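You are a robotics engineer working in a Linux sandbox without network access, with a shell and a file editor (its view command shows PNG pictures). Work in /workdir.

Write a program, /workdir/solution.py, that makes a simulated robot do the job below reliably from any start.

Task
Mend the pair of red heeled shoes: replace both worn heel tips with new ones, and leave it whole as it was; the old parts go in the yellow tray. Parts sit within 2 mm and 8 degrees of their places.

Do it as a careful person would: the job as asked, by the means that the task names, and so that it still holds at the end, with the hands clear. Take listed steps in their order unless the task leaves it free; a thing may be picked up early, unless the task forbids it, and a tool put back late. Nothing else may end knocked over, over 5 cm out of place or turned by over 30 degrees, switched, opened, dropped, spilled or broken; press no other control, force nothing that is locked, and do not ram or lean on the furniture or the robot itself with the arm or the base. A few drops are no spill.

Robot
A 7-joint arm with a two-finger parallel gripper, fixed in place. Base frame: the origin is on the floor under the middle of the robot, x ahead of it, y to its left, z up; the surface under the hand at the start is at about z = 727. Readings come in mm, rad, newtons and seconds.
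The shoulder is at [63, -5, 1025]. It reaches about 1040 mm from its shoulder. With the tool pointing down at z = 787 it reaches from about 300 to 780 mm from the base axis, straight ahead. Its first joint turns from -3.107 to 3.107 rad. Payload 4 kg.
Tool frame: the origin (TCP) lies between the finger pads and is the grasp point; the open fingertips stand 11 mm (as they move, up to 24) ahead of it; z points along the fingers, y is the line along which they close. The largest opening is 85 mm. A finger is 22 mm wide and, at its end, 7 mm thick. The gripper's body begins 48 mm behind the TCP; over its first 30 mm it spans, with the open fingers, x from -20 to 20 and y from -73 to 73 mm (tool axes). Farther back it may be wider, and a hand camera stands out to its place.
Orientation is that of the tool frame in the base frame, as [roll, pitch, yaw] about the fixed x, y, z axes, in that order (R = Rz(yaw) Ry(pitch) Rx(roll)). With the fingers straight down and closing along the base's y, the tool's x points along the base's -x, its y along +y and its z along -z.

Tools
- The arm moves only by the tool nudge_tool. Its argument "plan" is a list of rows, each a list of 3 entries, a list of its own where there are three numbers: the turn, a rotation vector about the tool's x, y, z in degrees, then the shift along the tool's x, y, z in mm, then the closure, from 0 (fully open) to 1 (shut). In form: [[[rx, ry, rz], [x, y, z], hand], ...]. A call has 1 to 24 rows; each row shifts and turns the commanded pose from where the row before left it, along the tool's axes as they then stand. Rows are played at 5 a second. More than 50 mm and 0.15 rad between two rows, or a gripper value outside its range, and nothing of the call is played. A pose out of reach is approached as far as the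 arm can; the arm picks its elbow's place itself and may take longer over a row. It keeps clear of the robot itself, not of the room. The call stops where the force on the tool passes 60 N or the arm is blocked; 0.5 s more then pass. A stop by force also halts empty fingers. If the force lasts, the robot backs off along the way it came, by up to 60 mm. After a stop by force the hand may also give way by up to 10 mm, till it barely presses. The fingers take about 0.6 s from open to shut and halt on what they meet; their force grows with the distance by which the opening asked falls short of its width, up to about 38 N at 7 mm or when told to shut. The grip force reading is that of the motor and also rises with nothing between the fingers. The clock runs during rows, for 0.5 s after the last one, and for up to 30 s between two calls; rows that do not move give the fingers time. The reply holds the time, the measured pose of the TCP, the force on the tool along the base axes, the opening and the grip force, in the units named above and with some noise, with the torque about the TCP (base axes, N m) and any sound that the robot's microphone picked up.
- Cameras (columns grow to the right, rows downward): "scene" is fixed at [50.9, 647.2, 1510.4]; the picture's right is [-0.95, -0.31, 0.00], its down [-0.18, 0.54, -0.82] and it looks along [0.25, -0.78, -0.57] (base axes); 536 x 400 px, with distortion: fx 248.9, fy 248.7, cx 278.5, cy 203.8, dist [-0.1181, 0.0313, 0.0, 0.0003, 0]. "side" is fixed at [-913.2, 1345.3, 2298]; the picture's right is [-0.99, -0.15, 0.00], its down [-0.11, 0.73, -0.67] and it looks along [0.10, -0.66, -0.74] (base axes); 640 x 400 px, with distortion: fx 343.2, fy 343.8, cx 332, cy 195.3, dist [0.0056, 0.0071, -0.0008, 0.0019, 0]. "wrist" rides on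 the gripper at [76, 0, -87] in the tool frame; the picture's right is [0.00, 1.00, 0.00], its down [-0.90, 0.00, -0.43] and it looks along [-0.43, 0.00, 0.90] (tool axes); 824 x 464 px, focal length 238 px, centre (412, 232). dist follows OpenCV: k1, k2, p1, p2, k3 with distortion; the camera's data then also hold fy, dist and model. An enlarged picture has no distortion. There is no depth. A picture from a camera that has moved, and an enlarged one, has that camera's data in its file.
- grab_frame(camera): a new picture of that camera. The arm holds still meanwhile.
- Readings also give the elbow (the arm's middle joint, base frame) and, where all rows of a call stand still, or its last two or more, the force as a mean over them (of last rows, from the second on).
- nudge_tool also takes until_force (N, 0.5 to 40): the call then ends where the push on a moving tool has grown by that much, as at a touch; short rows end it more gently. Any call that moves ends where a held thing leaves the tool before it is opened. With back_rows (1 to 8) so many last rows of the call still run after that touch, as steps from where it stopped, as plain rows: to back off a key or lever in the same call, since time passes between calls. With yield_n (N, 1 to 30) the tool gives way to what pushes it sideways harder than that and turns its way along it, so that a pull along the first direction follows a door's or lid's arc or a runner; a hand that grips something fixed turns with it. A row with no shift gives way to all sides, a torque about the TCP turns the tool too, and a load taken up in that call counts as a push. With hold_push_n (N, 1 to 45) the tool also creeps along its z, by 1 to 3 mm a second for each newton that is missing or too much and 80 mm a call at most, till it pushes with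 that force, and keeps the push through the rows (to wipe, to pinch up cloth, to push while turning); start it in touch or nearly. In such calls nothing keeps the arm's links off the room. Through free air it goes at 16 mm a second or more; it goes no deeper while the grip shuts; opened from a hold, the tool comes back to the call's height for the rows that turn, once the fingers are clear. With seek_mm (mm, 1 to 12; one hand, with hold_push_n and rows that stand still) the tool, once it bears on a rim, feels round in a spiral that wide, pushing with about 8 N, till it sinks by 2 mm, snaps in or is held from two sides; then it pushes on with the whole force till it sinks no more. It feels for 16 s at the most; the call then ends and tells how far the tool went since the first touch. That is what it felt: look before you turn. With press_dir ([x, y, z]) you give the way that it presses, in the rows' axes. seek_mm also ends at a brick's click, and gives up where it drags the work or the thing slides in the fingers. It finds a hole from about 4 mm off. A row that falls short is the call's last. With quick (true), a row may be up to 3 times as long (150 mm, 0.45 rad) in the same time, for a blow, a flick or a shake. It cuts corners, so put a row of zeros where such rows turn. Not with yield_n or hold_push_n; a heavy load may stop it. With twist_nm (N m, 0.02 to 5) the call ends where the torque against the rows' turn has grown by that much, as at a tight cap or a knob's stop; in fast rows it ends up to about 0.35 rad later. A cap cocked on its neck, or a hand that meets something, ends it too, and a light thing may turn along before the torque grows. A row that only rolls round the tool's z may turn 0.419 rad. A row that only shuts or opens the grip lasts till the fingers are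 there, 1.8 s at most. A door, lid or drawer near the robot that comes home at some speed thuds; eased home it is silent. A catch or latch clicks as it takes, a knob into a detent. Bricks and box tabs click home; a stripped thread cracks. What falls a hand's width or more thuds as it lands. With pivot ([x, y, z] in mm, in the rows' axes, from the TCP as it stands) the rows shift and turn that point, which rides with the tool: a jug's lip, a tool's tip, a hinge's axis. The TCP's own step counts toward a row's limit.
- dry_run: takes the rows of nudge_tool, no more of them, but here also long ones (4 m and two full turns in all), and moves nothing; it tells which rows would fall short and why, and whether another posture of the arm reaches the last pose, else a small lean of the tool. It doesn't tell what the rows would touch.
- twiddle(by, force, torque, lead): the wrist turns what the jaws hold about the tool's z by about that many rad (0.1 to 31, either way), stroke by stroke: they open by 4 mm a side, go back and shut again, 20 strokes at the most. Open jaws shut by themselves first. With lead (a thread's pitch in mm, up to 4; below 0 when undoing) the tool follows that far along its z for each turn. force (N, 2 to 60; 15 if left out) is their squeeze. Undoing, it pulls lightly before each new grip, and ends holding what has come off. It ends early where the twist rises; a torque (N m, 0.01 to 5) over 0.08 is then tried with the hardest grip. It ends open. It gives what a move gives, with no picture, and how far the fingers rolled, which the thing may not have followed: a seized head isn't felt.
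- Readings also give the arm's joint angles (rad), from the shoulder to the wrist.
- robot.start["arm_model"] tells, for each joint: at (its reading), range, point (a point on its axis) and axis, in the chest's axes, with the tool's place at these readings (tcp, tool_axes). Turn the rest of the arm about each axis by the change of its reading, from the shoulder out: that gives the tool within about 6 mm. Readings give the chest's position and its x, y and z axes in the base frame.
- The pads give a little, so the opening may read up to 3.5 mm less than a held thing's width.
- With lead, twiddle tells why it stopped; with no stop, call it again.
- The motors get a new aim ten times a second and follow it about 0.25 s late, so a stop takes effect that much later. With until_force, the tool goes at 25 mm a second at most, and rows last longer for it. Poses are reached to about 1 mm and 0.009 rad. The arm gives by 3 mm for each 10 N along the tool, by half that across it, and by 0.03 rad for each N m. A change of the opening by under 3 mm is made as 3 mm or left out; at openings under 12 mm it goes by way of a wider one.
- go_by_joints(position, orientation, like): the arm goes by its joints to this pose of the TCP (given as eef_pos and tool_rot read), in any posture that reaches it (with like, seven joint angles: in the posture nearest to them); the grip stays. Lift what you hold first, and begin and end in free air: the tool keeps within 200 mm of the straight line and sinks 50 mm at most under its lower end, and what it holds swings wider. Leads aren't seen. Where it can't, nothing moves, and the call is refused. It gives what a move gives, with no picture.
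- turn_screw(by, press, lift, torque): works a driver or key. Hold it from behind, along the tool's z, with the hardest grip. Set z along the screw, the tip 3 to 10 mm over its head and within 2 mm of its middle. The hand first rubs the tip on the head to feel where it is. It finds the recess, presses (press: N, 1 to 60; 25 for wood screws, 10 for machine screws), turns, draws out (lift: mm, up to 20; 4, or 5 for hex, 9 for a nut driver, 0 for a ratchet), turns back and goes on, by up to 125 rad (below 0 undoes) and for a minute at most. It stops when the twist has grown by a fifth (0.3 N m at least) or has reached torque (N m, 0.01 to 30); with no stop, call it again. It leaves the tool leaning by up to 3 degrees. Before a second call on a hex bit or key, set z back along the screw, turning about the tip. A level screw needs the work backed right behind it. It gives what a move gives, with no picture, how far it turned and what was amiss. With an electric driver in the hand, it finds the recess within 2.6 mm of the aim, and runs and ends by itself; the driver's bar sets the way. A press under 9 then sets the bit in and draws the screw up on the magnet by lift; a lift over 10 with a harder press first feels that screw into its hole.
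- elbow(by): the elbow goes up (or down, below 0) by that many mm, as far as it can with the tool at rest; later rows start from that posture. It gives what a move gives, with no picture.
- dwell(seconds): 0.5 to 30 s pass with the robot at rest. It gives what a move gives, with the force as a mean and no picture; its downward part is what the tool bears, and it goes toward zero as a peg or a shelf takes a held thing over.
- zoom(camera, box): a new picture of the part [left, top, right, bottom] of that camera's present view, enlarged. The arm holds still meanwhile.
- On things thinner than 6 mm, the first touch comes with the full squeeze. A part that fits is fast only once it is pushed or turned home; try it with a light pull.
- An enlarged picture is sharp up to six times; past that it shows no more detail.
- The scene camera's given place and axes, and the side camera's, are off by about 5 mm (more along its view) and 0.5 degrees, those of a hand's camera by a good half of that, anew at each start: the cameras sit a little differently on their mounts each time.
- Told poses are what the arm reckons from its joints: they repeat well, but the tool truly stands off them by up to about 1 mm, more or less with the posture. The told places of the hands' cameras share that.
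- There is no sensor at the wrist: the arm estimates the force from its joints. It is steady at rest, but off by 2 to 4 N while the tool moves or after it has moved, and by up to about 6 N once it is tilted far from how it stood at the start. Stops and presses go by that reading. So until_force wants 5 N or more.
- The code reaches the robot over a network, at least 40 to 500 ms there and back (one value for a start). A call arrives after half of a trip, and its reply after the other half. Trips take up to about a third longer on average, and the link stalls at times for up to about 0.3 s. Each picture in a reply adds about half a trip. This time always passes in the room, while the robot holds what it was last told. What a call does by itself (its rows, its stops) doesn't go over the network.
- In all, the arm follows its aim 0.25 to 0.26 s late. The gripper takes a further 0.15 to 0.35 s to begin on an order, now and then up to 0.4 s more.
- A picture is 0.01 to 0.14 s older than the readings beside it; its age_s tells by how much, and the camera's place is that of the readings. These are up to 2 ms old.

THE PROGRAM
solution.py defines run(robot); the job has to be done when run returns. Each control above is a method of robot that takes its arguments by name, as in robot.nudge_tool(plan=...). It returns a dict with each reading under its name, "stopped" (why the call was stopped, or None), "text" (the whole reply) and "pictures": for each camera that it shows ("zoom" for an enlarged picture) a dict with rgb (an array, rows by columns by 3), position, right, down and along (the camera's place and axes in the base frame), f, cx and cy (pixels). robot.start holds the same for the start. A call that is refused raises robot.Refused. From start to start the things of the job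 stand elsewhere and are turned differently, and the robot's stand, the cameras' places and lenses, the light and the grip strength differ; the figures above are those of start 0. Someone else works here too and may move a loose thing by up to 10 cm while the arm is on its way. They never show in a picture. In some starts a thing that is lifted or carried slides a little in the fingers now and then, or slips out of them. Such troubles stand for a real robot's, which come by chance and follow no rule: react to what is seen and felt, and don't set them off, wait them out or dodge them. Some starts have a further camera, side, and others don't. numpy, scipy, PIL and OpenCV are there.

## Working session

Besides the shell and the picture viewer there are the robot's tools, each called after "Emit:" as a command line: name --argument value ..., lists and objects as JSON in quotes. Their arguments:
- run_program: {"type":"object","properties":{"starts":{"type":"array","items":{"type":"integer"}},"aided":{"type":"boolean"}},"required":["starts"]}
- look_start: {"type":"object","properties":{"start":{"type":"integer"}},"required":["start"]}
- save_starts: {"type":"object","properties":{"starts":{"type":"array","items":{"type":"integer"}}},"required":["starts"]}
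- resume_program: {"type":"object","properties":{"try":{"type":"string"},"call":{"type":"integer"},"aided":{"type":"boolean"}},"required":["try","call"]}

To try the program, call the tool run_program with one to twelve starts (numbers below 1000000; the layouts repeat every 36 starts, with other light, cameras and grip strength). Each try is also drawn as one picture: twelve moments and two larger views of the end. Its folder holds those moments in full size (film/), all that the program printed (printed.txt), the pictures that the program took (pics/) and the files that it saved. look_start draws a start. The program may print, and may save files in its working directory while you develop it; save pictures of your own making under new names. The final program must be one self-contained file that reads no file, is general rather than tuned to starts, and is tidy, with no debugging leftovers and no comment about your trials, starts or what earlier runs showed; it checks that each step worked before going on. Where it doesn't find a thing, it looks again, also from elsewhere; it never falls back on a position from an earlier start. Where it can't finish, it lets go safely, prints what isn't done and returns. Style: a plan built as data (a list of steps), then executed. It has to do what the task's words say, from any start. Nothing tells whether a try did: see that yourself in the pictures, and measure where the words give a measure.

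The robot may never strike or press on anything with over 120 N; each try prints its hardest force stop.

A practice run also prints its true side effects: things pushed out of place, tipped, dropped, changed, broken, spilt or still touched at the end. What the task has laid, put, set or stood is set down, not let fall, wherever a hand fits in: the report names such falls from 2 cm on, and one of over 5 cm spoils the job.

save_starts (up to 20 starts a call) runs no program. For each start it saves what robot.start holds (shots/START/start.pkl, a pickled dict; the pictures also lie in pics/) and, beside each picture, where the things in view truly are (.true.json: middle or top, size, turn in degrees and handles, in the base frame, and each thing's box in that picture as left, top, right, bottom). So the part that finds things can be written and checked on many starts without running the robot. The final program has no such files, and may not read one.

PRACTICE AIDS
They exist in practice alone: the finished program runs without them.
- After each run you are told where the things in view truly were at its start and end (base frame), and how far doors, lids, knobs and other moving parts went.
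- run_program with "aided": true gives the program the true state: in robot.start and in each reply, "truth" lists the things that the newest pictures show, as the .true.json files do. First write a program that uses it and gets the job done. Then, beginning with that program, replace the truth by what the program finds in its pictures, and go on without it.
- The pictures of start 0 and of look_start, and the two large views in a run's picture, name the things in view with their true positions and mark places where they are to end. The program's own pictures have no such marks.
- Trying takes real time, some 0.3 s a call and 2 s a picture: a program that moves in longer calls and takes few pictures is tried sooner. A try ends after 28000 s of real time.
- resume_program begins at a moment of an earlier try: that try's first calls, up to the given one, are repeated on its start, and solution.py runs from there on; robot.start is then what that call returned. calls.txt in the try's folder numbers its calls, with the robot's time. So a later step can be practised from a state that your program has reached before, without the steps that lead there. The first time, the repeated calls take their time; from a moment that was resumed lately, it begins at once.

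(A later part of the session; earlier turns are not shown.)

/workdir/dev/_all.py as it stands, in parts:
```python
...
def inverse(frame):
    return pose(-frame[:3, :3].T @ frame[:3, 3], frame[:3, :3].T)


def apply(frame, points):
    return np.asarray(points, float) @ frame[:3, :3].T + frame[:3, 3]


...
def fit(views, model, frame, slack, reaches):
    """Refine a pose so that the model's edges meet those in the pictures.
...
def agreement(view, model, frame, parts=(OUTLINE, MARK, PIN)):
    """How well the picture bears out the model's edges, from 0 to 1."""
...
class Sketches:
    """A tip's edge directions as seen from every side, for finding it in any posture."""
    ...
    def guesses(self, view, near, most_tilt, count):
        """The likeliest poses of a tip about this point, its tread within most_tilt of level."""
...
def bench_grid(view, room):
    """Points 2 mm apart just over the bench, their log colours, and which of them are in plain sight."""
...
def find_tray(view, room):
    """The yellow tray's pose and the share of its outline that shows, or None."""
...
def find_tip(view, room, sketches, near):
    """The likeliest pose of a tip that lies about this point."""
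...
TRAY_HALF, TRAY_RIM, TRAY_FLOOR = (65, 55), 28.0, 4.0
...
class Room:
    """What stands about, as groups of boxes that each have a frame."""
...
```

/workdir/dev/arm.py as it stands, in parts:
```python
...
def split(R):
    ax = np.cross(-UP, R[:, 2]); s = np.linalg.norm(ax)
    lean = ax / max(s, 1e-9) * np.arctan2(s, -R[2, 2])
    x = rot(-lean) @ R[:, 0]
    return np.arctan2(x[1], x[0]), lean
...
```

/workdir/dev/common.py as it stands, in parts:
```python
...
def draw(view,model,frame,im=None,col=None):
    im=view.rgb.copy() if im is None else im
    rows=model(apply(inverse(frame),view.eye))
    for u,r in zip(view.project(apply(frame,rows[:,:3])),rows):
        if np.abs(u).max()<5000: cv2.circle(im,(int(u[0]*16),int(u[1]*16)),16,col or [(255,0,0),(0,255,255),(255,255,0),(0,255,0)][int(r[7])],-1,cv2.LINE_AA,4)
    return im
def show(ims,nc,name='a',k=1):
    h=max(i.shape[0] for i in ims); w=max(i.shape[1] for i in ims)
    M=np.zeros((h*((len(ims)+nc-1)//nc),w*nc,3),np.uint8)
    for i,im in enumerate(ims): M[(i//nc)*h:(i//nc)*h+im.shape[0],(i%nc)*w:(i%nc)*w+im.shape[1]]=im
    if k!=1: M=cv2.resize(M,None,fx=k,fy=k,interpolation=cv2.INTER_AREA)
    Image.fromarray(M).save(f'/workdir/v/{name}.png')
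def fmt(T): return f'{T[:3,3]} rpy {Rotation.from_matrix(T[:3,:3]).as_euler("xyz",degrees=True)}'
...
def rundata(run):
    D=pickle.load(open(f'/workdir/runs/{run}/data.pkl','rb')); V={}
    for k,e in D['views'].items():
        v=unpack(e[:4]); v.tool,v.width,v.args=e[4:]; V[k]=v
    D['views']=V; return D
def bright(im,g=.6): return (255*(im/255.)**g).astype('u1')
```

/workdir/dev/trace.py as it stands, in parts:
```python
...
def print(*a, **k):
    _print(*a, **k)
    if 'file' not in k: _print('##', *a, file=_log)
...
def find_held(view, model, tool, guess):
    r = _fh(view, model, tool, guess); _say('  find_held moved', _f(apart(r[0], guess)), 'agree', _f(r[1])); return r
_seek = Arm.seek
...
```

View /workdir/v/a.png

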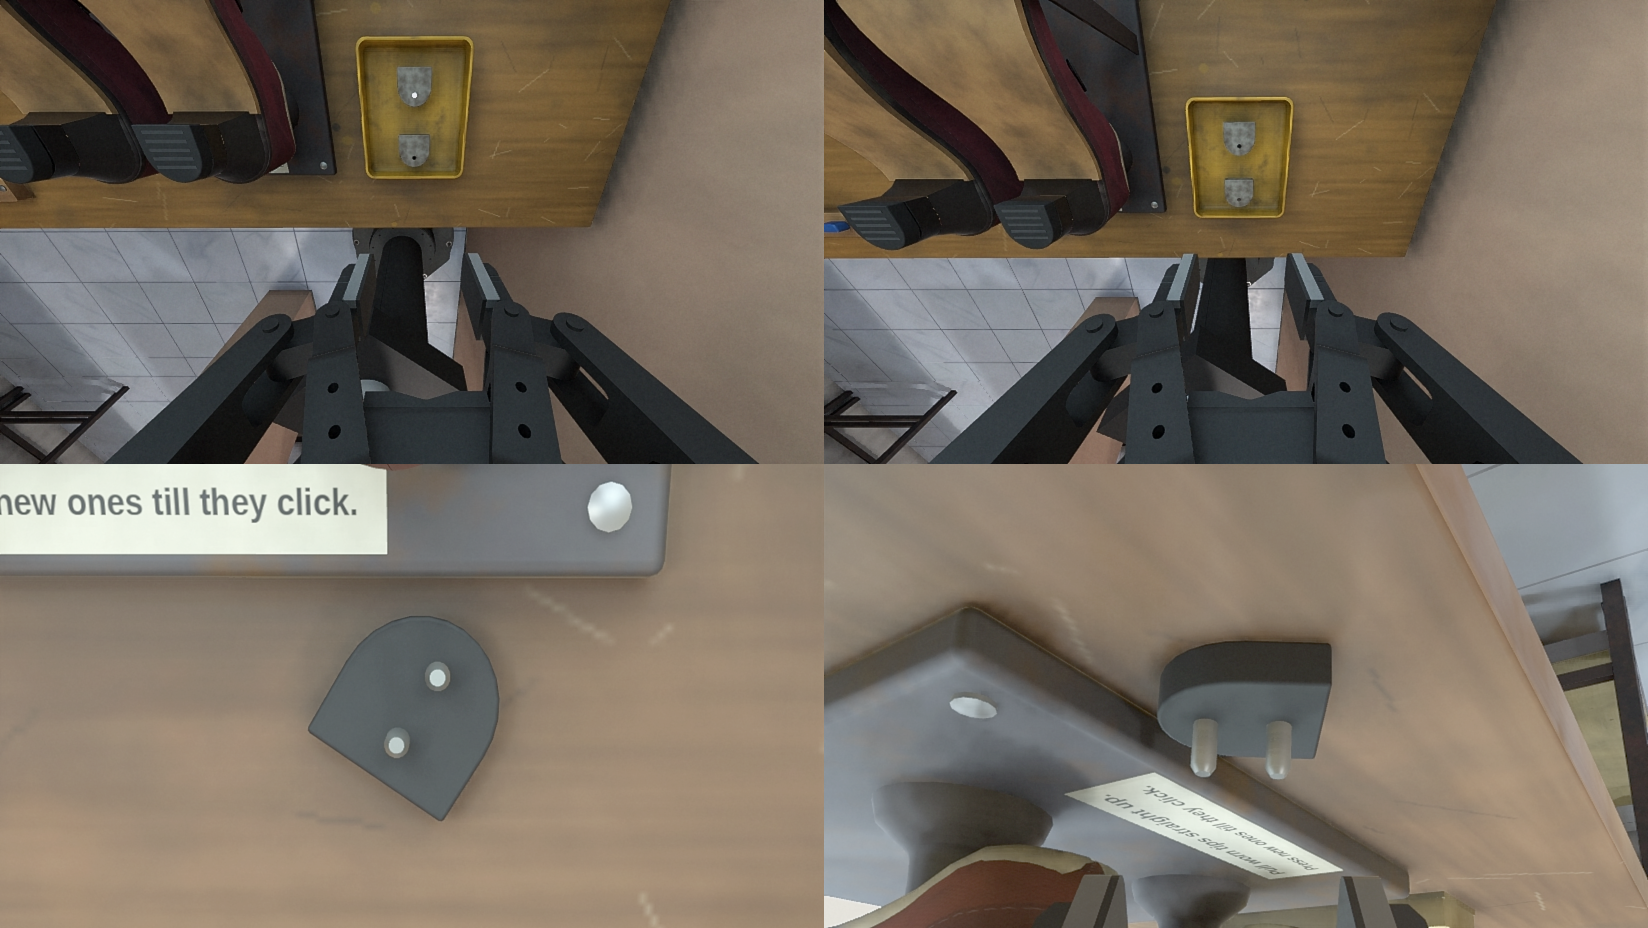

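```bash
cd /workdir && cat src/b_vision.py
```

```text
# ---------------------------------------------------------------- pictures

class View:
    """A picture with its camera's pose; mount corrects the told pose."""

    def __init__(self, picture, mount=np.eye(4)):
        axes = np.array([picture["right"], picture["down"], picture["along"]], float).T
        self.frame = pose(picture["position"], rot(rotvec(axes))) @ mount
        self.eye = self.frame[:3, 3]
        self.f = picture["f"]
        self.centre = np.array([picture["cx"], picture["cy"]]) - 0.5
        self.rgb = np.ascontiguousarray(picture["rgb"])
        self.size = np.array(self.rgb.shape[1::-1])

    def tone(self):
        """Log colours, in which dark and bright things show alike contrast."""
        return np.log(cv2.GaussianBlur(self.rgb.astype(np.float32), (0, 0), 1.0) + 12)

    def project(self, points):
        local = (points - self.eye) @ self.frame[:3, :3]
        return self.centre + self.f * local[..., :2] / np.maximum(local[..., 2:], 1e-3)

    def scale(self, point):
        """Pixels per mm at this point."""
        return self.f / max((point - self.eye) @ self.frame[:3, 2], 1e-3)

    def inside(self, pixels, margin=0):
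        return ((pixels >= margin) & (pixels <= self.size - 1 - margin)).all(-1)

    def read(self, image, pixels):
        grid = np.clip(pixels, -1e4, 1e4).astype(np.float32)
        return cv2.remap(image, grid, None, cv2.INTER_LINEAR, borderMode=cv2.BORDER_REPLICATE)

    def patch(self, points, spacing):
        """Log colours on a grid of points that lie so many mm apart, and where it is in view."""
        pixels = self.project(points)
        middle = points[points.shape[0] // 2, points.shape[1] // 2]
        blur = 0.35 * spacing * min(self.scale(middle), 20)
        image = np.log(cv2.GaussianBlur(self.rgb.astype(np.float32), (0, 0), max(blur, 0.5)) + 12)
        return self.read(image, pixels), self.inside(pixels)


def plane_grid(frame, xs, ys):
    gx, gy = np.meshgrid(xs, ys, indexing="ij")
    return apply(frame, np.stack([gx, gy, 0 * gx], -1))


def peaks(score, size, count):
    """Indices of the highest local maxima."""
    found = np.argwhere(score == ndimage.maximum_filter(score, size))
    return found[np.argsort(-score[tuple(found.T)])[:count]]


# ---------------------------------------------------------------- edge models
# A model maps the eye's place (in the thing's frame) to rows of edge samples:
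# point, tangent, polarity (1: brighter on the left, seen from outside; 0: either)
# and the part that the sample belongs to.

OUTLINE, CREASE, MARK, PIN = range(4)


def edge_rows(points, tangents, polarity, part):
    rows = np.empty((len(points), 8))
    rows[:, :3], rows[:, 3:6], rows[:, 6], rows[:, 7] = points, tangents, polarity, part
    return rows


def segment(a, b, count, polarity=0, part=MARK):
    a, b = np.array(a, float), np.array(b, float)
    return edge_rows(a + np.outer((np.arange(count) + 0.5) / count, b - a), unit(b - a), polarity, part)


def circle(centre, radius, count, polarity):
    angle = np.arange(count) * 2 * np.pi / count
    out = np.stack([np.cos(angle), np.sin(angle), 0 * angle], -1)
    return edge_rows(centre + radius * out, np.cross(Z, out), polarity, MARK)


def d_outline(radius):
    """Points round the D, anticlockwise, with their outward normals."""
    angle = np.linspace(np.pi / 2, 3 * np.pi / 2, 26)
    arc = np.stack([np.cos(angle), np.sin(angle), 0 * angle], -1)
    side = np.linspace(2, radius - 1.5, 7)[:, None] * X
    front = np.linspace(1.5 - radius, radius - 1.5, 16)[:, None] * Y
    points = np.vstack([radius * arc, side - radius * Y, front + radius * X, side[::-1] + radius * Y])
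    return points, np.vstack([arc, [-Y] * 7, [X] * 16, [Y] * 7])


RIM, RIM_OUT = d_outline(RADIUS - BEVEL)
RIBS = np.vstack([segment((x + s * RIB_WIDTH / 2, -s * RIB_HALF, 0), (x + s * RIB_WIDTH / 2, s * RIB_HALF, 0), 6, 1)
                  for x in RIB_X for s in (1, -1)]
                 + [segment((x + s * 0.1, s * RIB_HALF, 0), (x - s * 0.1, s * RIB_HALF, 0), 1, 1)
                    for x in RIB_X for s in (1, -1)])


def over_plate(points, margin=0.0):
    x, y = points[..., 0], points[..., 1]
    return (np.hypot(np.minimum(x, 0), y) < RADIUS + margin) & (x < RADIUS + margin)


def plate_edges(eye):
    """The plate's silhouette, and the creases between faces that are both in sight."""
    rows = []
    tangent = np.cross(Z, RIM_OUT)
    for height, normal in ((-BEVEL, Z), (BEVEL - THICK, -Z)):
        points = RIM + height * Z
        sight = unit(eye - points)
        face, wall = sight @ normal > 0, (sight * RIM_OUT).sum(1) > 0
        graze = unit(np.cross(tangent, sight))
        graze *= np.sign((graze * (RIM_OUT + normal)).sum(1))[:, None]
        crease = face & wall
        points = points + BEVEL * np.where(crease[:, None], unit(RIM_OUT + normal), graze)
        rows.append(edge_rows(points, tangent, 0, np.where(crease, CREASE, OUTLINE))[face | wall])
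    sight = unit(eye)
    across = unit(np.cross(Z, sight))
    count = int(round(4 * np.hypot(*sight[:2])))
    for out in (across, -across):
        corner = (RADIUS - BEVEL) * (out if out[0] < 0 else X + np.sign(out[1]) * Y) + BEVEL * out
        rows.append(segment(corner - Z, corner - (THICK - 1) * Z, count, 0, OUTLINE))
    return np.vstack(rows)


def pin_edges(eye):
    """Those flanks of the pins that the plate does not hide."""
    sight = unit(eye)
    across = unit(np.cross(Z, sight)) * PIN_RADIUS
    count = int(round(4 * np.hypot(*sight[:2])))
    rows = np.vstack([segment(x * X + s * across - (THICK + 1) * Z, x * X + s * across - (PIN_END - 2) * Z, count, 0, PIN)
                      for x in (-PIN_X, PIN_X) for s in (-1, 1)])
    if eye[2] > -THICK:
        sight = eye - rows[:, :3]
        rows = rows[~over_plate(rows[:, :3] + sight * (-THICK - rows[:, 2:3]) / sight[:, 2:], 1.0)]
    return rows


def worn_tip_edges(eye):
    return np.vstack([plate_edges(eye), pin_edges(eye)])


def new_tip_edges(eye):
    ribs = RIBS if unit(eye)[2] > 0.3 else RIBS[:0]
    return np.vstack([worn_tip_edges(eye), ribs])


def bare_heel_edges(eye):
    """The heel's face, in the frame of the tip that belongs on it."""
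    rows = plate_edges(eye + THICK * Z)
    rows = np.vstack([rows[rows[:, 2] > -2]] + [circle(x * X, HOLE_RADIUS, 24, -1) for x in (-PIN_X, PIN_X)])
    rows[:, 2] -= THICK
    return rows


def pad_edges(width):
    """The pale flanks of both finger pads, in the tool's frame."""
    low, high = finger_reach(width) - 37.5, finger_reach(width) - 4
    rows = []
    for side in (-1, 1):
        near, far = sorted(side * (width / 2 + np.array([1.55, 6.75])))
        rows += [segment((11, far, low + 1), (11, far, high), 14, 1),
                 segment((11, near, high), (11, near, low + 1), 14, 1),
                 segment((11, near + 0.8, low), (11, far - 0.8, low), 8, 1)]
    return np.vstack(rows)


# ---------------------------------------------------------------- model fitting

def edge_probe(view, frame, rows, reach):
    """Look across each model edge, up to reach mm, for the nearest strong edge in the picture.

    Returns the points, their normals in the picture, and the offsets (mm) and strengths found.
    """
    points = apply(frame, rows[:, :3])
    scale = view.scale(points.mean(0))
    pixels = view.project(points)
    along = unit(view.project(points + 0.1 * rows[:, 3:6] @ frame[:3, :3].T) - pixels)
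    left = np.stack([along[:, 1], -along[:, 0]], -1)
    pitch = max(reach * scale / 12, 0.7)
    count = int(np.ceil(reach * scale / pitch)) + 1
    steps = np.arange(-count, count + 1) * pitch
    line = pixels[:, None] + steps[:, None] * left[:, None]
    profile = sum(view.read(view.tone, line + k * 0.4 * scale * along[:, None]) for k in (-1, 0, 1)) / 3
    slope = ndimage.gaussian_filter1d(profile, max(0.12 * scale / pitch, 0.6), axis=1, order=1) * scale / pitch
    signed = np.maximum(slope.mean(2) * rows[:, 6:7], 0)
    strength = np.where(rows[:, 6:7] != 0, signed, np.sqrt((slope ** 2).mean(2)))
    before, here, after = strength[:, :-2], strength[:, 1:-1], strength[:, 2:]
    merit = np.where((here > before) & (here >= after), here / (here + 0.25), 0)
    best = np.argmax(merit * np.exp(-(steps[1:-1] / scale / reach) ** 2), 1)
    before, here, after, merit = (a[np.arange(len(rows)), best] for a in (before, here, after, merit))
    fine = np.clip(0.5 * (before - after) / np.minimum(before - 2 * here + after, -1e-6), -0.5, 0.5)
    return points, left * (1 / scale), (steps[1:-1][best] + fine * pitch) / scale, merit * view.inside(pixels, 2)


UPRIGHT = (5, 5, 8, 0.001, 0.001, 0.2)


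def nudged(frame, step):
    """The frame shifted by step[:3] and turned about its origin by step[3:], in base axes."""
    return pose(frame[:3, 3] + step[:3], rot(step[3:]) @ frame[:3, :3])


def fit(views, model, frame, slack, reaches):
    """Refine a pose so that the model's edges meet those in the pictures.

    slack: how far the first guess may be off, as three shifts and three turns in
    base axes, or as a matrix whose rows are the restraints.
    """
    guess = frame
    restraint = np.diag(1 / np.array(slack, float)) if np.ndim(slack) == 1 else slack
    for reach in reaches:
        slopes, offsets, weights = [], [], []
        for view in views:
            rows = model(apply(inverse(frame), view.eye))
            points, normal, offset, merit = edge_probe(view, frame, rows, reach)
            pixels = view.project(points)
            shift = np.stack([((view.project(points + 0.01 * axis) - pixels) * normal).sum(1) * 100
                              for axis in (X, Y, Z)], -1)
            slopes.append(np.hstack([shift, np.cross(points - frame[:3, 3], shift)]))
            offsets.append(offset)
            weights.append(merit * np.where(rows[:, 7] == CREASE, 0.3, 1))
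        slopes, offsets, weights = np.vstack(slopes), np.hstack(offsets), np.hstack(weights)
        gone = np.hstack([frame[:3, 3] - guess[:3, 3], rotvec(frame[:3, :3] @ guess[:3, :3].T)])
        step = np.zeros(6)
        for width in (1.0, 0.5, 0.3):
            spread = max(width * reach, 0.15)
            weight = weights / (1 + ((offsets - slopes @ step) / spread) ** 2) ** 2 / max(0.5 * reach, 0.4) ** 2
            step = np.linalg.solve(slopes.T @ (slopes * weight[:, None]) + restraint.T @ restraint,
                                   slopes.T @ (weight * offsets) - restraint.T @ restraint @ gone)
        frame = nudged(frame, step)
    return frame


def agreement(view, model, frame, parts=(OUTLINE, MARK, PIN)):
    """How well the picture bears out the model's edges, from 0 to 1."""
    rows = model(apply(inverse(frame), view.eye))
    rows = rows[np.isin(rows[:, 7], parts)]
    if not len(rows):
        return 0.0
    _, _, offset, merit = edge_probe(view, frame, rows, 1.0)
    return float(np.mean(np.minimum(merit * 2.5, 1) * np.exp(-(offset / 0.45) ** 2)))


def scan(view, model, frame, shifts, tolerance=0.6):
    """The best of many shifts of a pose, and how strong the edges under the model are there."""
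    rows = model(apply(inverse(frame), view.eye))
    rows = rows[rows[:, 7] != CREASE]
    points = apply(frame, rows[:, :3])
    scale = view.scale(points.mean(0))
    along = unit(view.project(points + 0.1 * rows[:, 3:6] @ frame[:3, :3].T) - view.project(points))
    across = tolerance * scale * np.stack([along[:, 1], -along[:, 0]], -1)
    soft = cv2.GaussianBlur(view.tone, (0, 0), 0.5 * tolerance * scale)
    pixels = view.project(points + shifts[:, None])
    step = view.read(soft, pixels + across) - view.read(soft, pixels - across)
    step = np.where(rows[:, 6] != 0, step.mean(2) * rows[:, 6], np.sqrt((step ** 2).mean(2)))
    score = (step / (np.abs(step) + 0.12) * view.inside(pixels)).mean(1)
    return score.max(), shifted(frame, shifts[np.argmax(score)])


def lattice(axes, spans, step):
    """Shifts that fill a box along the given axes (rows)."""
    return np.array(list(itertools.product(*[np.arange(-s, s + 0.01, step) for s in spans]))) @ np.array(axes)


def frame_along(z_axis):
    x_axis = unit(np.cross(Y if abs(z_axis[1]) < 0.9 else X, z_axis))
    return np.array([x_axis, np.cross(z_axis, x_axis), z_axis]).T


class Sketches:
    """A tip's edge directions as seen from every side, for finding it in any posture."""

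    HALF, PLAY = 27, 12
    MIDDLE = -THICK / 2 * Z

    def __init__(self, model, sides=170, spins=32):
        self.model, self.axes = model, []
        side = 2 * self.HALF + 1
        cells, values = [], []
        for k in range(sides):
            height, angle = 1 - (2 * k + 1) / sides, k * np.pi * (3 - np.sqrt(5))
            toward = np.append(np.sqrt(1 - height ** 2) * np.array([np.cos(angle), np.sin(angle)]), height)
            rows = model(self.MIDDLE + 250 * toward)
            weight = np.array([1, 0.3, 0.7, 0.7])[rows[:, 7].astype(int)]
            weight /= np.sqrt(100 * weight.sum())
            for spin in np.arange(spins) * 2 * np.pi / spins:
                axes = rot(spin * Z) @ frame_along(toward).T
                points, tangents = (rows[:, :3] - self.MIDDLE) @ axes.T, rows[:, 3:6] @ axes.T
                spot = np.round(points[:, :2] * 250 / (250 - points[:, 2:])).astype(int) + self.HALF
                cell = 2 * (spot[:, 0] * side + spot[:, 1])
                twice = 2 * np.arctan2(tangents[:, 1], tangents[:, 0])
                cells.append(np.hstack([cell, cell + 1]))
                values.append(np.hstack([-weight * np.cos(twice), -weight * np.sin(twice)]))
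                self.axes.append(axes)
        self.axes = np.array(self.axes)
        starts = np.cumsum([0] + [len(c) for c in cells])
        self.bank = sparse.csr_matrix((np.hstack(values).astype(np.float32), np.hstack(cells), starts),
                                      (len(cells), 2 * side * side))

    def guesses(self, view, near, most_tilt, count):
        """The likeliest poses of a tip about this point, its tread within most_tilt of level."""
        facing = pose(near, frame_along(unit(view.eye - near)))
        span = np.arange(-self.HALF - self.PLAY, self.HALF + self.PLAY + 0.1, 0.5)
        tone, _ = view.patch(plane_grid(facing, span, span), 0.5)
        dx, dy = (ndimage.gaussian_filter(tone, (0.8, 0.8, 0), order) * 2 for order in ((1, 0, 0), (0, 1, 0)))
        field = np.stack([(dx * dx - dy * dy).mean(2), 2 * (dx * dy).mean(2)], -1)
        field /= (dx * dx + dy * dy).mean(2)[..., None] + 0.07 ** 2
        field = cv2.GaussianBlur(field, (0, 0), 1.3)[::2, ::2]
        side = 2 * self.HALF + 1
        offsets = [(i, j) for i in range(0, 2 * self.PLAY + 1) for j in range(i % 2, 2 * self.PLAY + 1, 2)]
        windows = np.stack([field[i:i + side, j:j + side].ravel() for i, j in offsets], 1)
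        axes = facing[:3, :3] @ self.axes
        allowed = np.flatnonzero(axes[:, 2, 2] >= np.cos(most_tilt) - 1e-6)
        score = self.bank[allowed] @ windows
        found = []
        for k in np.argsort(-score.max(1))[:40 * count]:
            middle = apply(facing, np.append(np.array(offsets[score[k].argmax()]) - self.PLAY, 0))
            guess = pose(middle - axes[allowed[k]] @ self.MIDDLE, axes[allowed[k]])
            if not any(gap < 3 and turn < 0.33 for gap, turn in (apart(guess, other) for other in found)):
                found.append(guess)
            if len(found) == count:
                break
        return found
```

```bash
cd /workdir/dev && cat > t12.py <<'E'
from common import *
D=rundata('020_start6'); V=D['views']; B=D['bench']; S=Sketches(new_tip_edges); R=Room(B)
ims=[]
for a,b in ((70,73),(80,83)):
    F=find_tip(V[a],R,S,V[a].args[0]); v=V[b]
    print(fmt(inverse(B)@F), agreement(v,new_tip_edges,F), v.f, v.centre, np.linalg.norm(v.eye-F[:3,3]))
    G=fit([v],new_tip_edges,F,(5,5,4,.2,.2,.2),(2.5,2,1.5,1,1,.7,.5,.5)); print(fmt(inverse(B)@G),agreement(v,new_tip_edges,G))
    for g in S.guesses(v,v.args[0],np.pi,8): print('   ',fmt(inverse(B)@g))
    ims+=[draw(v,new_tip_edges,F,bright(v.rgb)),draw(v,new_tip_edges,G,bright(v.rgb))]
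show(ims,2)
E
python t12.py
```

```text
[-85.44   0.46  19.26] rpy [  -0.91    1.9  -166.71] 0.07247856398230867 792.2 [424.8 203.3] 161.4225409138161
[-85.39  -0.2   19.98] rpy [  -2.18    1.27 -168.16] 0.08598601090357814
    [-67.76   2.29  26.42] rpy [36.68 24.15 48.  ]
    [-68.84   1.63  25.85] rpy [-28.44  28.81 -43.62]
    [-68.42   0.87  26.35] rpy [44.14  2.46 45.11]
    [-69.24   4.99  26.86] rpy [-33.35   5.86 -28.03]
    [-70.95  -0.75  24.38] rpy [-32.18  24.38 -35.5 ]
    [-66.59   3.15  24.86] rpy [ -56.82  -45.19 -112.63]
    [-75.87 -11.72  14.08] rpy [152.65 -38.18   2.19]
    [-66.64   3.2   24.96] rpy [ 57.94 -39.71 114.72]
[-66.41 -56.71  -0.89] rpy [179.35   1.61 146.59] 0.41932639371850644 696.7 [420.3 351.3] 148.60272213032226
[-66.59 -55.81   0.12] rpy [179.64   0.66 146.87] 0.8378174404927268
    [-49.61 -60.31  15.82] rpy [ 30.58 -30.49 135.88]
    [-49.69 -60.28  15.89] rpy [-40.63   4.02 -79.44]
    [-49.7  -60.49  15.9 ] rpy [-22.02  34.9  -33.4 ]
    [-49.66 -60.39  15.87] rpy [35.76 22.01 66.21]
    [-49.77 -60.46  15.97] rpy [ 37.7  -11.82 107.2 ]
    [-49.85 -60.52  16.03] rpy [18.19 34.02 31.63]
    [-55.49 -60.66   9.02] rpy [146.91  23.26 -57.11]
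    [-55.55 -60.73   9.07] rpy [-155.36   33.51   42.7 ]
```

View /workdir/v/a.png

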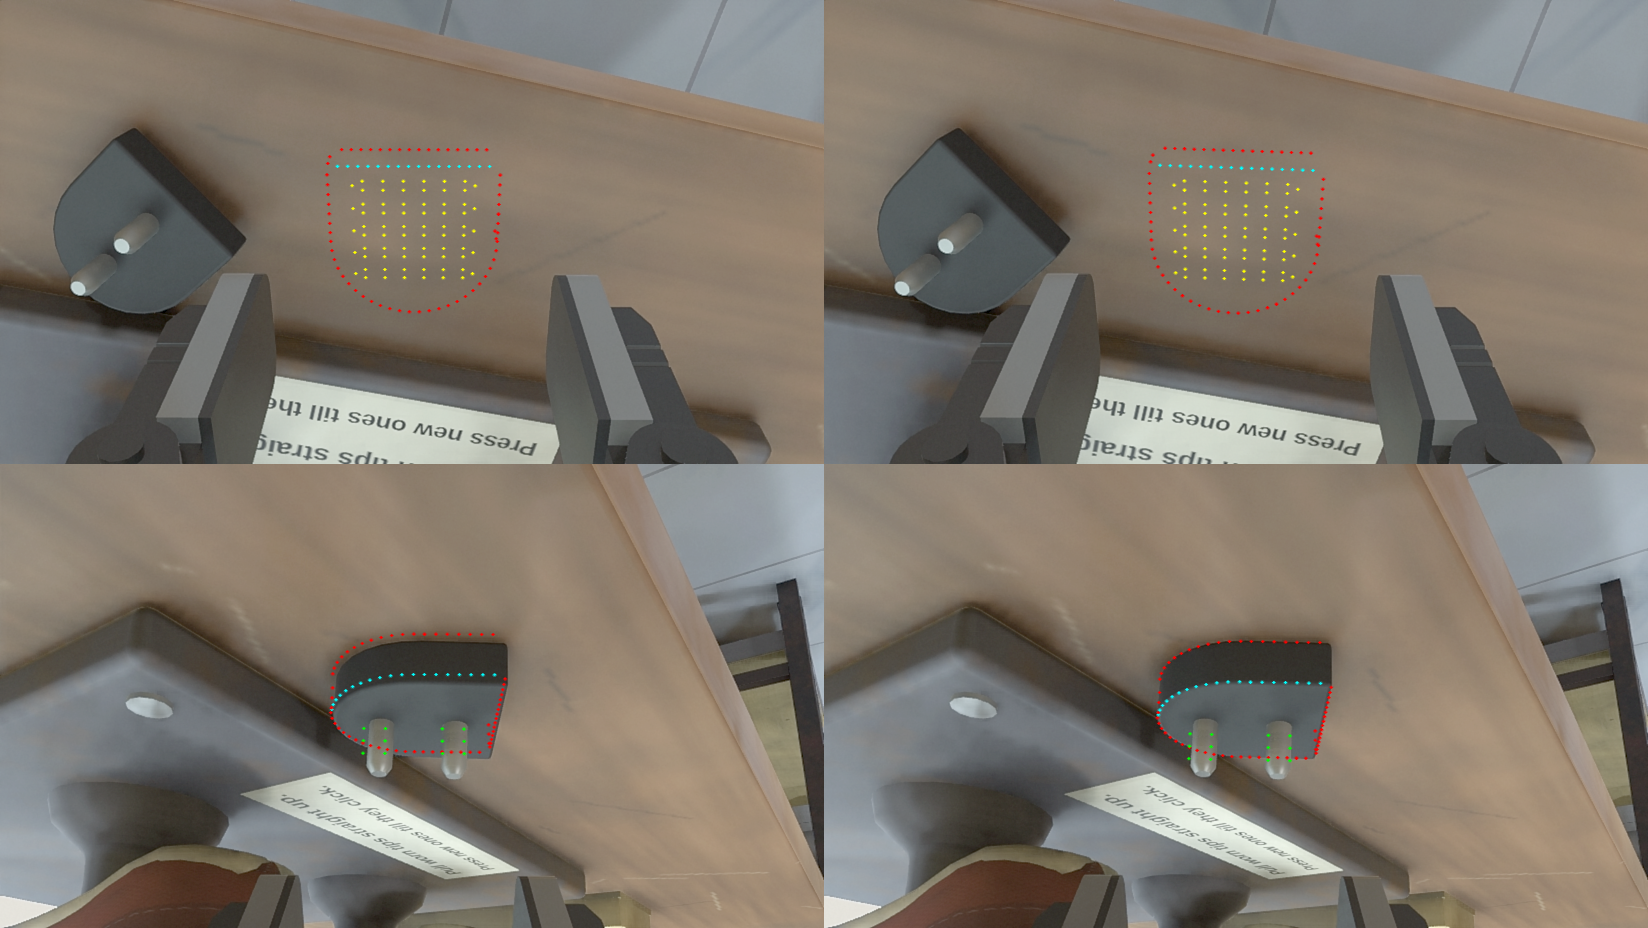

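```bash
cd /workdir/dev && ls ../runs | tr '\n' ' '; nproc; cat > t13.py <<'E'
from common import *
import multiprocessing as mp
def one(run):
    try: D=rundata(run)
    except Exception as e: return None
    V=D['views']; B=D['bench']
    if B is None: return None
    for k,v in V.items():
        if v.args: continue
        T=inverse(B)@v.tool
        if np.linalg.norm(T[:2,3]-(-54,-200))<60 and T[2,3]>190:
            grid,tone,shown=bench_grid(v,Room(B))
            loc=apply(inverse(B),grid)[...,:2]-(23,-200)
            depth=(TRAY_HALF-np.abs(loc)).min(-1)
            i=(depth>1)&(depth<14)&shown; o=(depth<-4)&(depth>-16)&shown
            r=find_tray(v,Room(B))
            i0,j0=np.unravel_index(np.argmax(depth-1e-3*np.abs(loc[...,0])),depth.shape)
            crop=(np.exp(tone)-12).clip(0,255).astype('u1')[i0-50:i0+50,j0-50:j0+50][::-1,::-1]
            return run,k,np.median(np.exp(tone[i]),0)-12,np.median(np.exp(tone[o]),0)-12,np.median(np.exp(tone[shown]),0)-12,crop
runs=sorted(r for r in os.listdir('/workdir/runs') if r>='011')
R=[r for r in mp.Pool(4).map(one,runs) if r]
seen=set(); ims=[]
for run,k,a,b,c,crop in R:
    s=run.split('_')[1]
    if s in seen: continue
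    seen.add(s); ims.append(cv2.resize(crop,None,fx=2,fy=2))
    print(run,k,a.round(),b.round(),c.round(),'diff %.2f'%(((a[1]-a[2])-(c[1]-c[2]))/(c[1]+12)),'log %.2f %.2f'%(np.log((a[1]+12)/(a[2]+12)),np.log((b[1]+12)/(b[2]+12))))
show(ims,7)
E
python t13.py
```

```text
003_start0 004_start0 005_start0 006_start0 006_start10 006_start17 006_start30 007_start0 007_start2 008_start0 008_start3 009_start0 009_start2 010_start0 010_start2 011_start1 011_start10 011_start11 011_start12 011_start13 011_start3 011_start4 011_start5 011_start6 011_start7 011_start8 011_start9 012_start11 013_start11 014_start5 015_start11 016_start5 017_start14 017_start15 017_start16 017_start17 017_start18 017_start19 017_start20 017_start21 017_start22 017_start23 017_start24 017_start25 018_start11 018_start14 018_start17 018_start21 018_start23 018_start35 018_start5 018_start6 019_start14 020_start11 020_start17 020_start21 020_start23 020_start24 020_start35 020_start5 020_start6 2
011_start1 23 [124. 114.  46.] [77. 68. 58.] [86. 73. 61.] diff 0.64 log 0.77 0.12
011_start10 23 [121. 103.  43.] [87. 75. 55.] [99. 84. 59.] diff 0.36 log 0.74 0.27
011_start11 43 [170. 133.  70.] [129. 103.  90.] [144. 113.  92.] diff 0.35 log 0.58 0.12
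011_start12 23 [124. 108.  48.] [91. 72. 62.] [102.  78.  65.] diff 0.52 log 0.69 0.13
011_start13 23 [144. 130.  57.] [115. 106.  82.] [123. 112.  83.] diff 0.36 log 0.73 0.22
011_start3 23 [114. 102.  52.] [74. 67. 47.] [81. 72. 45.] diff 0.28 log 0.58 0.29
011_start4 23 [155. 140.  68.] [102.  92.  74.] [116. 103.  80.] diff 0.43 log 0.64 0.18
011_start5 23 [116.  94.  40.] [101.  82.  57.] [111.  88.  55.] diff 0.21 log 0.71 0.32
011_start6 23 [133. 120.  49.] [96. 79. 62.] [107.  85.  64.] diff 0.51 log 0.78 0.22
011_start7 23 [129. 108.  47.] [78. 67. 57.] [89. 75. 61.] diff 0.53 log 0.70 0.14
011_start8 23 [156. 139.  57.] [96. 88. 65.] [106.  94.  68.] diff 0.53 log 0.78 0.25
011_start9 23 [118. 105.  40.] [87. 79. 59.] [98. 86. 60.] diff 0.39 log 0.80 0.25
017_start14 30 [131. 105.  45.] [106.  79.  62.] [119.  87.  66.] diff 0.39 log 0.71 0.21
017_start15 37 [130. 117.  47.] [89. 85. 62.] [95. 91. 62.] diff 0.40 log 0.79 0.27
017_start16 29 [131. 117.  50.] [101.  88.  78.] [112.  94.  79.] diff 0.49 log 0.74 0.10
017_start17 31 [109.  85.  32.] [86. 63. 50.] [93. 66. 50.] diff 0.47 log 0.80 0.18
017_start18 32 [110. 102.  30.] [72. 65. 43.] [81. 72. 45.] diff 0.53 log 1.00 0.35
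017_start19 35 [94. 85. 26.] [65. 54. 42.] [74. 60. 44.] diff 0.59 log 0.93 0.20
017_start20 32 [96. 82. 33.] [65. 56. 37.] [74. 62. 39.] diff 0.35 log 0.74 0.32
017_start21 29 [130. 107.  38.] [97. 78. 58.] [110.  86.  62.] diff 0.46 log 0.88 0.24
017_start22 30 [141. 127.  50.] [112. 105.  80.] [125. 115.  80.] diff 0.34 log 0.81 0.24
017_start23 31 [117. 109.  51.] [77. 67. 62.] [88. 75. 68.] diff 0.57 log 0.64 0.06
017_start24 36 [129. 118.  50.] [80. 71. 61.] [87. 76. 63.] diff 0.63 log 0.74 0.13
017_start25 36 [101.  86.  41.] [84. 72. 62.] [93. 78. 63.] diff 0.34 log 0.63 0.13
018_start35 27 [116.  97.  40.] [81. 67. 54.] [95. 76. 57.] diff 0.44 log 0.74 0.18
```

View /workdir/v/a.png

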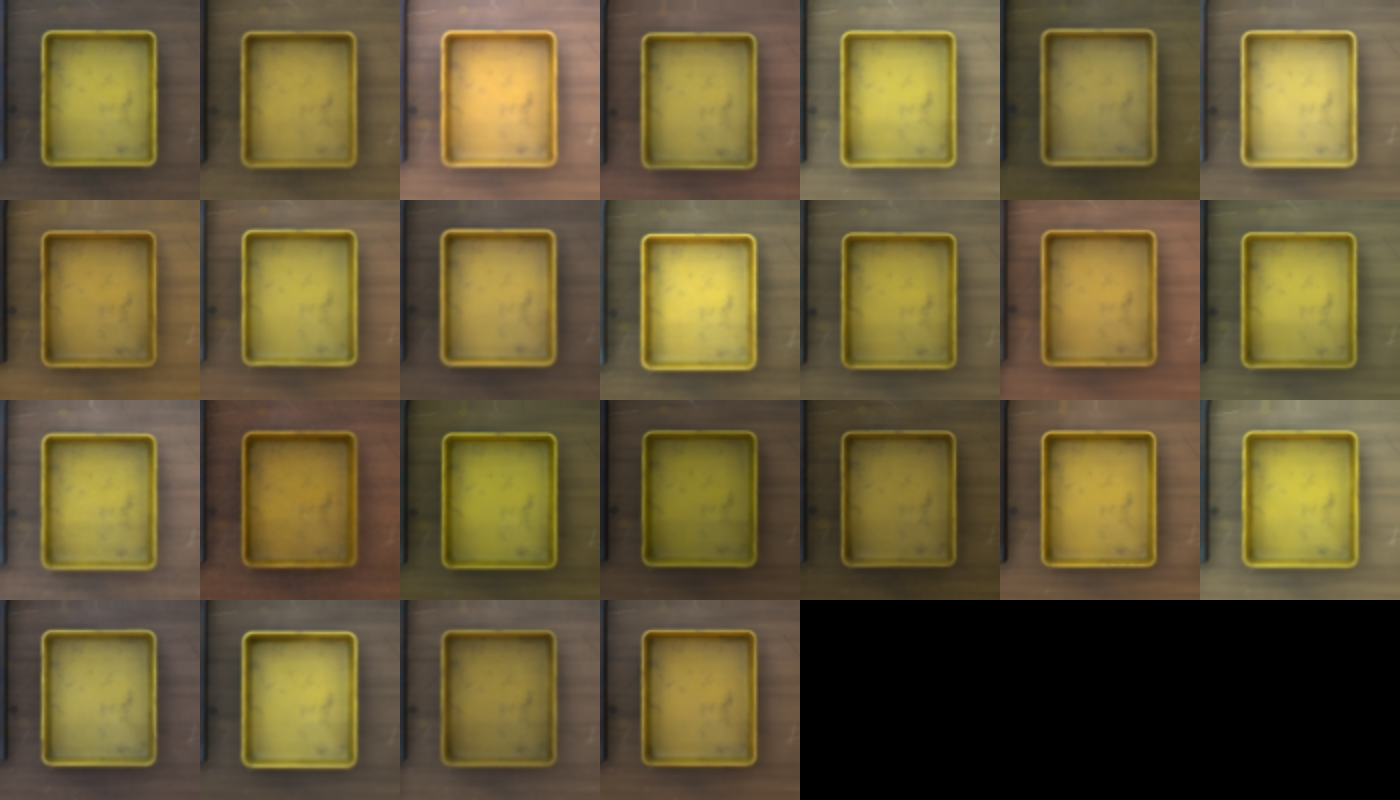

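```bash
cd /workdir && for r in runs/01[1789]_* runs/020_*; do echo -n "$(basename $r) "; grep -o "find_held moved ([0-9., ]*)" $r/log.txt | sed 's/find_held moved //' | tr '\n' ' '; grep -c "left the tool" $r/log.txt; done; cut -c1-220 runs/020_start23/log.txt | sed -n '/fit_new_tip 1/,$p' | grep -v "look_closely\|search ->" | head -70
```

```text
011_start1 (1.17, 0.18) (0.36, 0.08) (0.84, 0.03) (0.79, 0.02) (0.87, 0.02) (0.04, 0.00) (0.31, 0.02) (0.21, 0.00) 0
011_start10 (2.94, 0.08) (1.87, 0.14) (1.84, 0.03) (0.58, 0.01) (0.27, 0.02) (0.19, 0.01) 0
011_start11 (5.65, 0.10) (2.39, 0.09) (0.77, 0.02) (1.07, 0.03) (1.45, 0.01) (0.79, 0.01) (0.57, 0.02) (0.36, 0.02) 0
011_start12 (1.39, 0.19) (1.57, 0.08) (1.08, 0.02) (0.79, 0.02) (0.21, 0.01) (0.14, 0.01) (0.44, 0.01) (0.31, 0.01) 0
011_start13 (0.93, 0.02) (0.95, 0.02) (0.50, 0.01) (0.05, 0.01) (0.25, 0.01) (0.16, 0.02) 0
011_start3 (0.88, 0.07) (0.59, 0.15) (0.84, 0.04) (0.28, 0.03) (0.53, 0.01) (0.49, 0.01) 0
011_start4 (1.60, 0.08) (1.74, 0.07) (0.79, 0.01) (0.20, 0.01) (0.59, 0.01) (0.62, 0.01) 0
011_start5 (1.17, 0.04) (1.47, 0.04) (0.86, 0.01) (0.27, 0.01) (0.81, 0.02) (0.54, 0.02) (0.95, 0.03) (0.32, 0.02) 0
011_start6 (1.99, 0.01) (3.95, 0.06) (0.98, 0.02) (0.61, 0.01) (0.40, 0.01) (0.24, 0.00) 0
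011_start7 (1.61, 0.12) (2.27, 0.08) (0.88, 0.02) (0.82, 0.01) (1.12, 0.02) (0.56, 0.01) 0
011_start8 (1.28, 0.08) (1.22, 0.14) (2.78, 0.04) (0.15, 0.02) (0.75, 0.01) (0.60, 0.01) (0.68, 0.00) (0.89, 0.03) 0
011_start9 (1.32, 0.17) (0.77, 0.02) (0.45, 0.02) (0.62, 0.01) (2.17, 0.05) (0.86, 0.02) 0
017_start14 (1.70, 0.07) (2.19, 0.08) (0.83, 0.02) (0.39, 0.01) (0.97, 0.02) (0.28, 0.01) (0.05, 0.00) 0
017_start15 (1.14, 0.12) (1.98, 0.07) (0.33, 0.01) (0.77, 0.01) (1.07, 0.01) (0.42, 0.01) 0
017_start16 (0.57, 0.05) (2.19, 0.08) (0.41, 0.02) (3.48, 0.01) (0.68, 0.01) (0.19, 0.00) 0
017_start17 (2.07, 0.05) (0.74, 0.01) (0.75, 0.02) 0
017_start18 (2.18, 0.12) (0.77, 0.06) (0.35, 0.01) (0.38, 0.02) (0.33, 0.01) (2.31, 0.01) 0
017_start19 (1.15, 0.09) (1.30, 0.08) (0.28, 0.01) (0.30, 0.01) (1.27, 0.02) (0.73, 0.00) 0
017_start20 (1.66, 0.07) (1.65, 0.07) (0.17, 0.02) (0.52, 0.01) (2.12, 0.04) (1.69, 0.03) 0
017_start21 (1.48, 0.07) (0.86, 0.07) (0.85, 0.01) (3.48, 0.01) 0
017_start22 (1.66, 0.08) (1.04, 0.07) (0.70, 0.03) (0.16, 0.01) (1.19, 0.03) (1.09, 0.03) (1.40, 0.02) (0.47, 0.01) 0
017_start23 (1.22, 0.05) (0.94, 0.03) (0.37, 0.02) (0.43, 0.01) 0
017_start24 (2.20, 0.14) (5.87, 0.13) (0.12, 0.01) (0.22, 0.00) (0.61, 0.01) (0.26, 0.01) 0
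017_start25 (0.62, 0.10) (1.33, 0.08) (11.02, 0.05) (0.83, 0.01) (0.33, 0.01) (0.78, 0.01) (1.55, 0.03) (5.28, 0.03) 0
018_start11 (1.26, 0.17) (0.90, 0.01) 0
018_start14 (1.01, 0.07) (1.36, 0.09) 0
018_start17 (1.45, 0.02) (0.68, 0.02) 0
018_start21 (0.28, 0.07) (3.76, 0.16) 0
018_start23 (1.10, 0.07) (1.08, 0.07) 0
018_start35 (1.46, 0.00) (1.43, 0.10) 1
018_start5 (1.04, 0.08) (0.78, 0.08) 0
018_start6 (0.65, 0.07) (1.27, 0.02) 0
019_start14 (0.75, 0.08) (1.12, 0.08) (0.88, 0.01) (0.78, 0.01) (1.02, 0.01) (0.92, 0.02) 0
020_start11 (0.81, 0.02) (0.97, 0.01) (0.73, 0.01) (0.25, 0.02) (1.14, 0.03) (0.71, 0.02) (0.86, 0.01) (0.59, 0.02) (0.50, 0.01) (0.15, 0.02) 0
020_start17 (1.45, 0.02) (0.96, 0.02) (0.74, 0.03) (0.78, 0.03) (13.55, 0.03) (3.80, 0.59) (1.47, 0.03) (0.09, 0.01) (0.98, 0.01) (0.41, 0.01) 0
020_start21 (0.44, 0.14) (3.37, 0.35) (0.60, 0.01) (0.22, 0.00) (0.30, 0.03) (0.21, 0.02) (0.62, 0.01) (0.59, 0.01) 0
020_start23 (1.30, 0.08) (0.81, 0.16) (1.86, 0.07) (0.19, 0.00) (0.93, 0.01) (0.70, 0.01) (0.58, 0.01) (3.29, 0.02) 0
020_start24 (1.27, 0.15) (1.89, 0.14) (0.38, 0.01) (0.17, 0.01) (0.31, 0.01) (0.06, 0.00) 0
020_start35 (1.18, 0.23) (1.53, 0.06) (4.44, 0.03) 2
020_start5 (1.34, 0.08) (0.47, 0.06) (2.20, 0.01) (0.87, 0.01) (0.76, 0.02) (0.22, 0.00) 0
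020_start6 (0.92, 0.02) (0.46, 0.02) (0.21, 0.01) (0.51, 0.01) (0.31, 0.02) (0.03, 0.00) (0.71, 0.00) (0.08, 0.01) 0
 62   94.3 fit_new_tip 1
 62   94.3   search new
 65  100.5         find_tip <[ 53.6 122.4  18. ] [-36.   0. -47.]> agree 0.88 tone 4.30
 65  100.5     examine new [ 58. 124.  14.] -> Tip(new,<[ 53.6 122.4  18. ] [-36.   0. -47.]>)
 68  103.8           find_tip <[ 13.8 209.5  20.4] [ 0. 15. 90.]> agree 0.90 tone 4.18
 68  103.8       examine new [ 14. 206.  14.] -> Tip(new,<[ 13.8 209.5  20.4] [ 0. 15. 90.]>)
 69  103.8           find_tip <[ 53.4 122.3  16.7] [-35.   0. -47.]> agree 0.94 tone 4.26
 69  103.8       examine new [ 51.6 120.6  14.3] 0.80 -> Tip(new,<[ 53.4 122.3  16.7] [-35.   0. -47.]>)
 69  103.8   pick_up Tip(new,<[ 53.4 122.3  16.7] [-35.   0. -47.]>) <[  0.   52.  149.8] [0. 0. 0.]>
 69  103.8     grasp_for 14.03 53.76 <[ 57.5 124.7  28.5] [-171.   27.   87.]> [ 1.  -3.  12.3] lean 15 yaw 128 17.7s
 72  130.5         find_tip <[ 53.3 122.   16.1] [-38.  -1. -47.]> agree 0.81 tone 4.16
 72  130.5     examine new [ 51.5 120.5  13.1] 0.72 -> Tip(new,<[ 53.3 122.   16.1] [-38.  -1. -47.]>)
 72  130.5     grasp_for 14.32 42.14 <[ 50.7 126.4  31.9] [164.  38.  42.]> [-4.7 -9.  13.1] lean 15 yaw 90 8.4s
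 77  149.2         find_tip <[ 53.5 123.5  17.5] [-35.   1. -47.]> agree 0.85 tone 4.05
 77  149.2     examine new [ 51.3 120.   12.6] 0.72 -> Tip(new,<[ 53.5 123.5  17.5] [-35.   1. -47.]>)
 77  149.2     grasp_for 13.18 53.17 <[ 57.5 128.6  27.9] [-175.   29.   79.]> [-1.2 -0.7 12.3] lean 15 yaw 120 1.1s
 81  158.9         find_tip <[ 53.4 122.6  16.7] [-41.  -2. -48.]> agree 0.74 tone 4.14
 81  158.9     examine new [ 51.6 121.7  13.8] 0.72 -> Tip(new,<[ 53.4 122.6  16.7] [-41.  -2. -48.]>)
## Trying again: the tip's pose stays uncertain.
 81  158.9 fit_new_tip 1
 81  158.9   search new
 85  166.9         find_tip <[ 53.7 122.4  16.6] [-35.   0. -47.]> agree 0.93 tone 4.25
 85  166.9     examine new [ 54. 122.  14.] -> Tip(new,<[ 53.7 122.4  16.6] [-35.   0. -47.]>)
 87  166.9           find_tip <[ 14.1 209.7  19.8] [ 0. 15. 90.]> agree 0.89 tone 4.23
 87  166.9       examine new [ 14. 214.  14.] -> Tip(new,<[ 14.1 209.7  19.8] [ 0. 15. 90.]>)
 88  166.9           find_tip <[ 53.6 122.4  16.3] [-35.   0. -47.]> agree 0.92 tone 4.23
 88  166.9       examine new [ 51.7 120.6  12.9] 0.80 -> Tip(new,<[ 53.6 122.4  16.3] [-35.   0. -47.]>)
 88  166.9   pick_up Tip(new,<[ 53.6 122.4  16.3] [-35.   0. -47.]>) <[  0.   52.  149.8] [0. 0. 0.]>
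 88  166.9     grasp_for 14.28 53.17 <[ 57.6 127.6  26.7] [-175.   30.   79.]> [-1.2 -0.7 12.3] lean 15 yaw 120 9.0s
 91  186.6         find_tip <[ 53.5 122.4  16.5] [-41.  -2. -48.]> agree 0.72 tone 4.13
 91  186.6     examine new [ 51.7 120.6  12.6] 0.72 -> Tip(new,<[ 53.5 122.4  16.5] [-41.  -2. -48.]>)
 91  186.6     grasp_for 14.75 46.83 <[ 46.6 125.7  34.1] [159.  27.  47.]> [ -6.6 -13.9  11.5] lean 27 yaw 93 18.4s
 95  213.3         find_tip <[ 53.3 121.8  16.1] [-39.  -1. -47.]> agree 0.82 tone 4.20
 95  213.3     examine new [ 51.3 120.4  13.1] 0.72 -> Tip(new,<[ 53.3 121.8  16.1] [-39.  -1. -47.]>)
 95  213.3     close_on new <[ 53.3 121.8  16.1] [-39.  -1. -47.]> <[ 45.9 124.4  33.6] [160.  25.  49.]>
 98  219.2       held [10.5  1.3 16.8] [  5.9  29.5 -91. ] w 33.6
100  221.2         find_held moved (1.86, 0.07) agree 0.86
100  221.2     measure_held -> True
100  221.2       held [11.2  2.  15.2] [  9.4  26.5 -90.5] w 33.6
100  221.2   lay_aside <[  0.   52.  149.8] [0. 0. 0.]>
102  225.1         find_held moved (0.19, 0.00) agree 0.89
102  225.1     measure_held -> True
102  225.1       held [11.2  2.  15.4] [  9.5  26.6 -90.4] w 33.6
102  225.1     place_on_bench 3.25 45.60 <[-66.7 243.1  35.8] [159.  25.  51.]>  0.2s
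104  230.5     set_down <[-66.7 243.1  35.8] [159.  25.  51.]>
108  238.6   search new
111  241.9         find_tip <[-57.4 242.5  16.4] [-35.   0. -44.]> agree 0.95 tone 4.08
111  241.9     examine new [-60. 236.  14.] -> Tip(new,<[-57.4 242.5  16.4] [-35.   0. -44.]>)
113  241.9           find_tip <[ 14.2 208.3  21.2] [ 0. 14. 90.]> agree 0.95 tone 4.41
113  241.9       examine new [ 10. 212.  14.] -> Tip(new,<[ 14.2 208.3  21.2] [ 0. 14. 90.]>)
114  241.9           find_tip <[-57.5 242.5  16.1] [-35.   0. -44.]> agree 0.94 tone 4.16
114  241.9       examine new [-59.3 240.6  12.8] 0.80 -> Tip(new,<[-57.5 242.5  16.1] [-35.   0. -44.]>)
114  241.9   pick_up Tip(new,<[-57.5 242.5  16.1] [-35.   0. -44.]>) <[  0.   52.  149.8] [0. 0. 0.]>
114  241.9     grasp_for 1.74 46.00 <[-55.9 244.   33.2] [-180.   15.   46.]> [ 0.  -8.  15.2] lean 20 yaw 90 0.0s
117  251.1         find_tip <[-58.1 243.3  16.8] [-34.   1. -45.]> agree 0.93 tone 3.89
117  251.1     examine new [-59.3 240.7  12.5] 0.72 -> Tip(new,<[-58.1 243.3  16.8] [-34.   1. -45.]>)
117  251.1     close_on new <[-58.1 243.3  16.8] [-34.   1. -45.]> <[-56.5 244.6  33.8] [-179.   14.   45.]>
120  257.1       held [ 2.5 -0.7 16.8] [-15.7  15.7 -88.9] w 32.5
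122  259.2         find_held moved (0.93, 0.01) agree 0.88
122  259.2     measure_held -> True
122  259.2       held [ 2.2  0.2 16.7] [-16.4  15.1 -89.2] w 32.5
122  259.2   insert 1
125  266.2     read_heel 1 -> (bare, <[  0.3  52.6 148.8] [-0.  0. -0.]>)
126  266.2         find_held moved (0.70, 0.01) agree 0.86
126  266.2     measure_held -> True
126  266.2       held [ 2.6  0.2 16.1] [-16.3  14.3 -89.2] w 32.5
128  287.4     SEEK ['mean force: [0.17, -1.54, 8.42]', 'the tool went since the first touch: [0.1, 0.9, -4.4]'] <[  1.2  45.4 167.6] [-177.  -19.   89.]> F [ 3.1 -5.1  5.1]
130  291.9   press_home 1
134  302.5       ! stopped in row 10: the force on the tool changed by as much as was asked; the commanded po [] F [ 0.6 -0.9  0.9] w 0.0 <[ -0.5  51.6 177.3] [180.   0.   0.]> aim z -5.25 
135  304.1       ! None [] F [-0.5 -2.1  7.9] w 0.0 <[ -0.4  51.5 177.2] [-180.   -0.    0.]> aim z -3.90 
```

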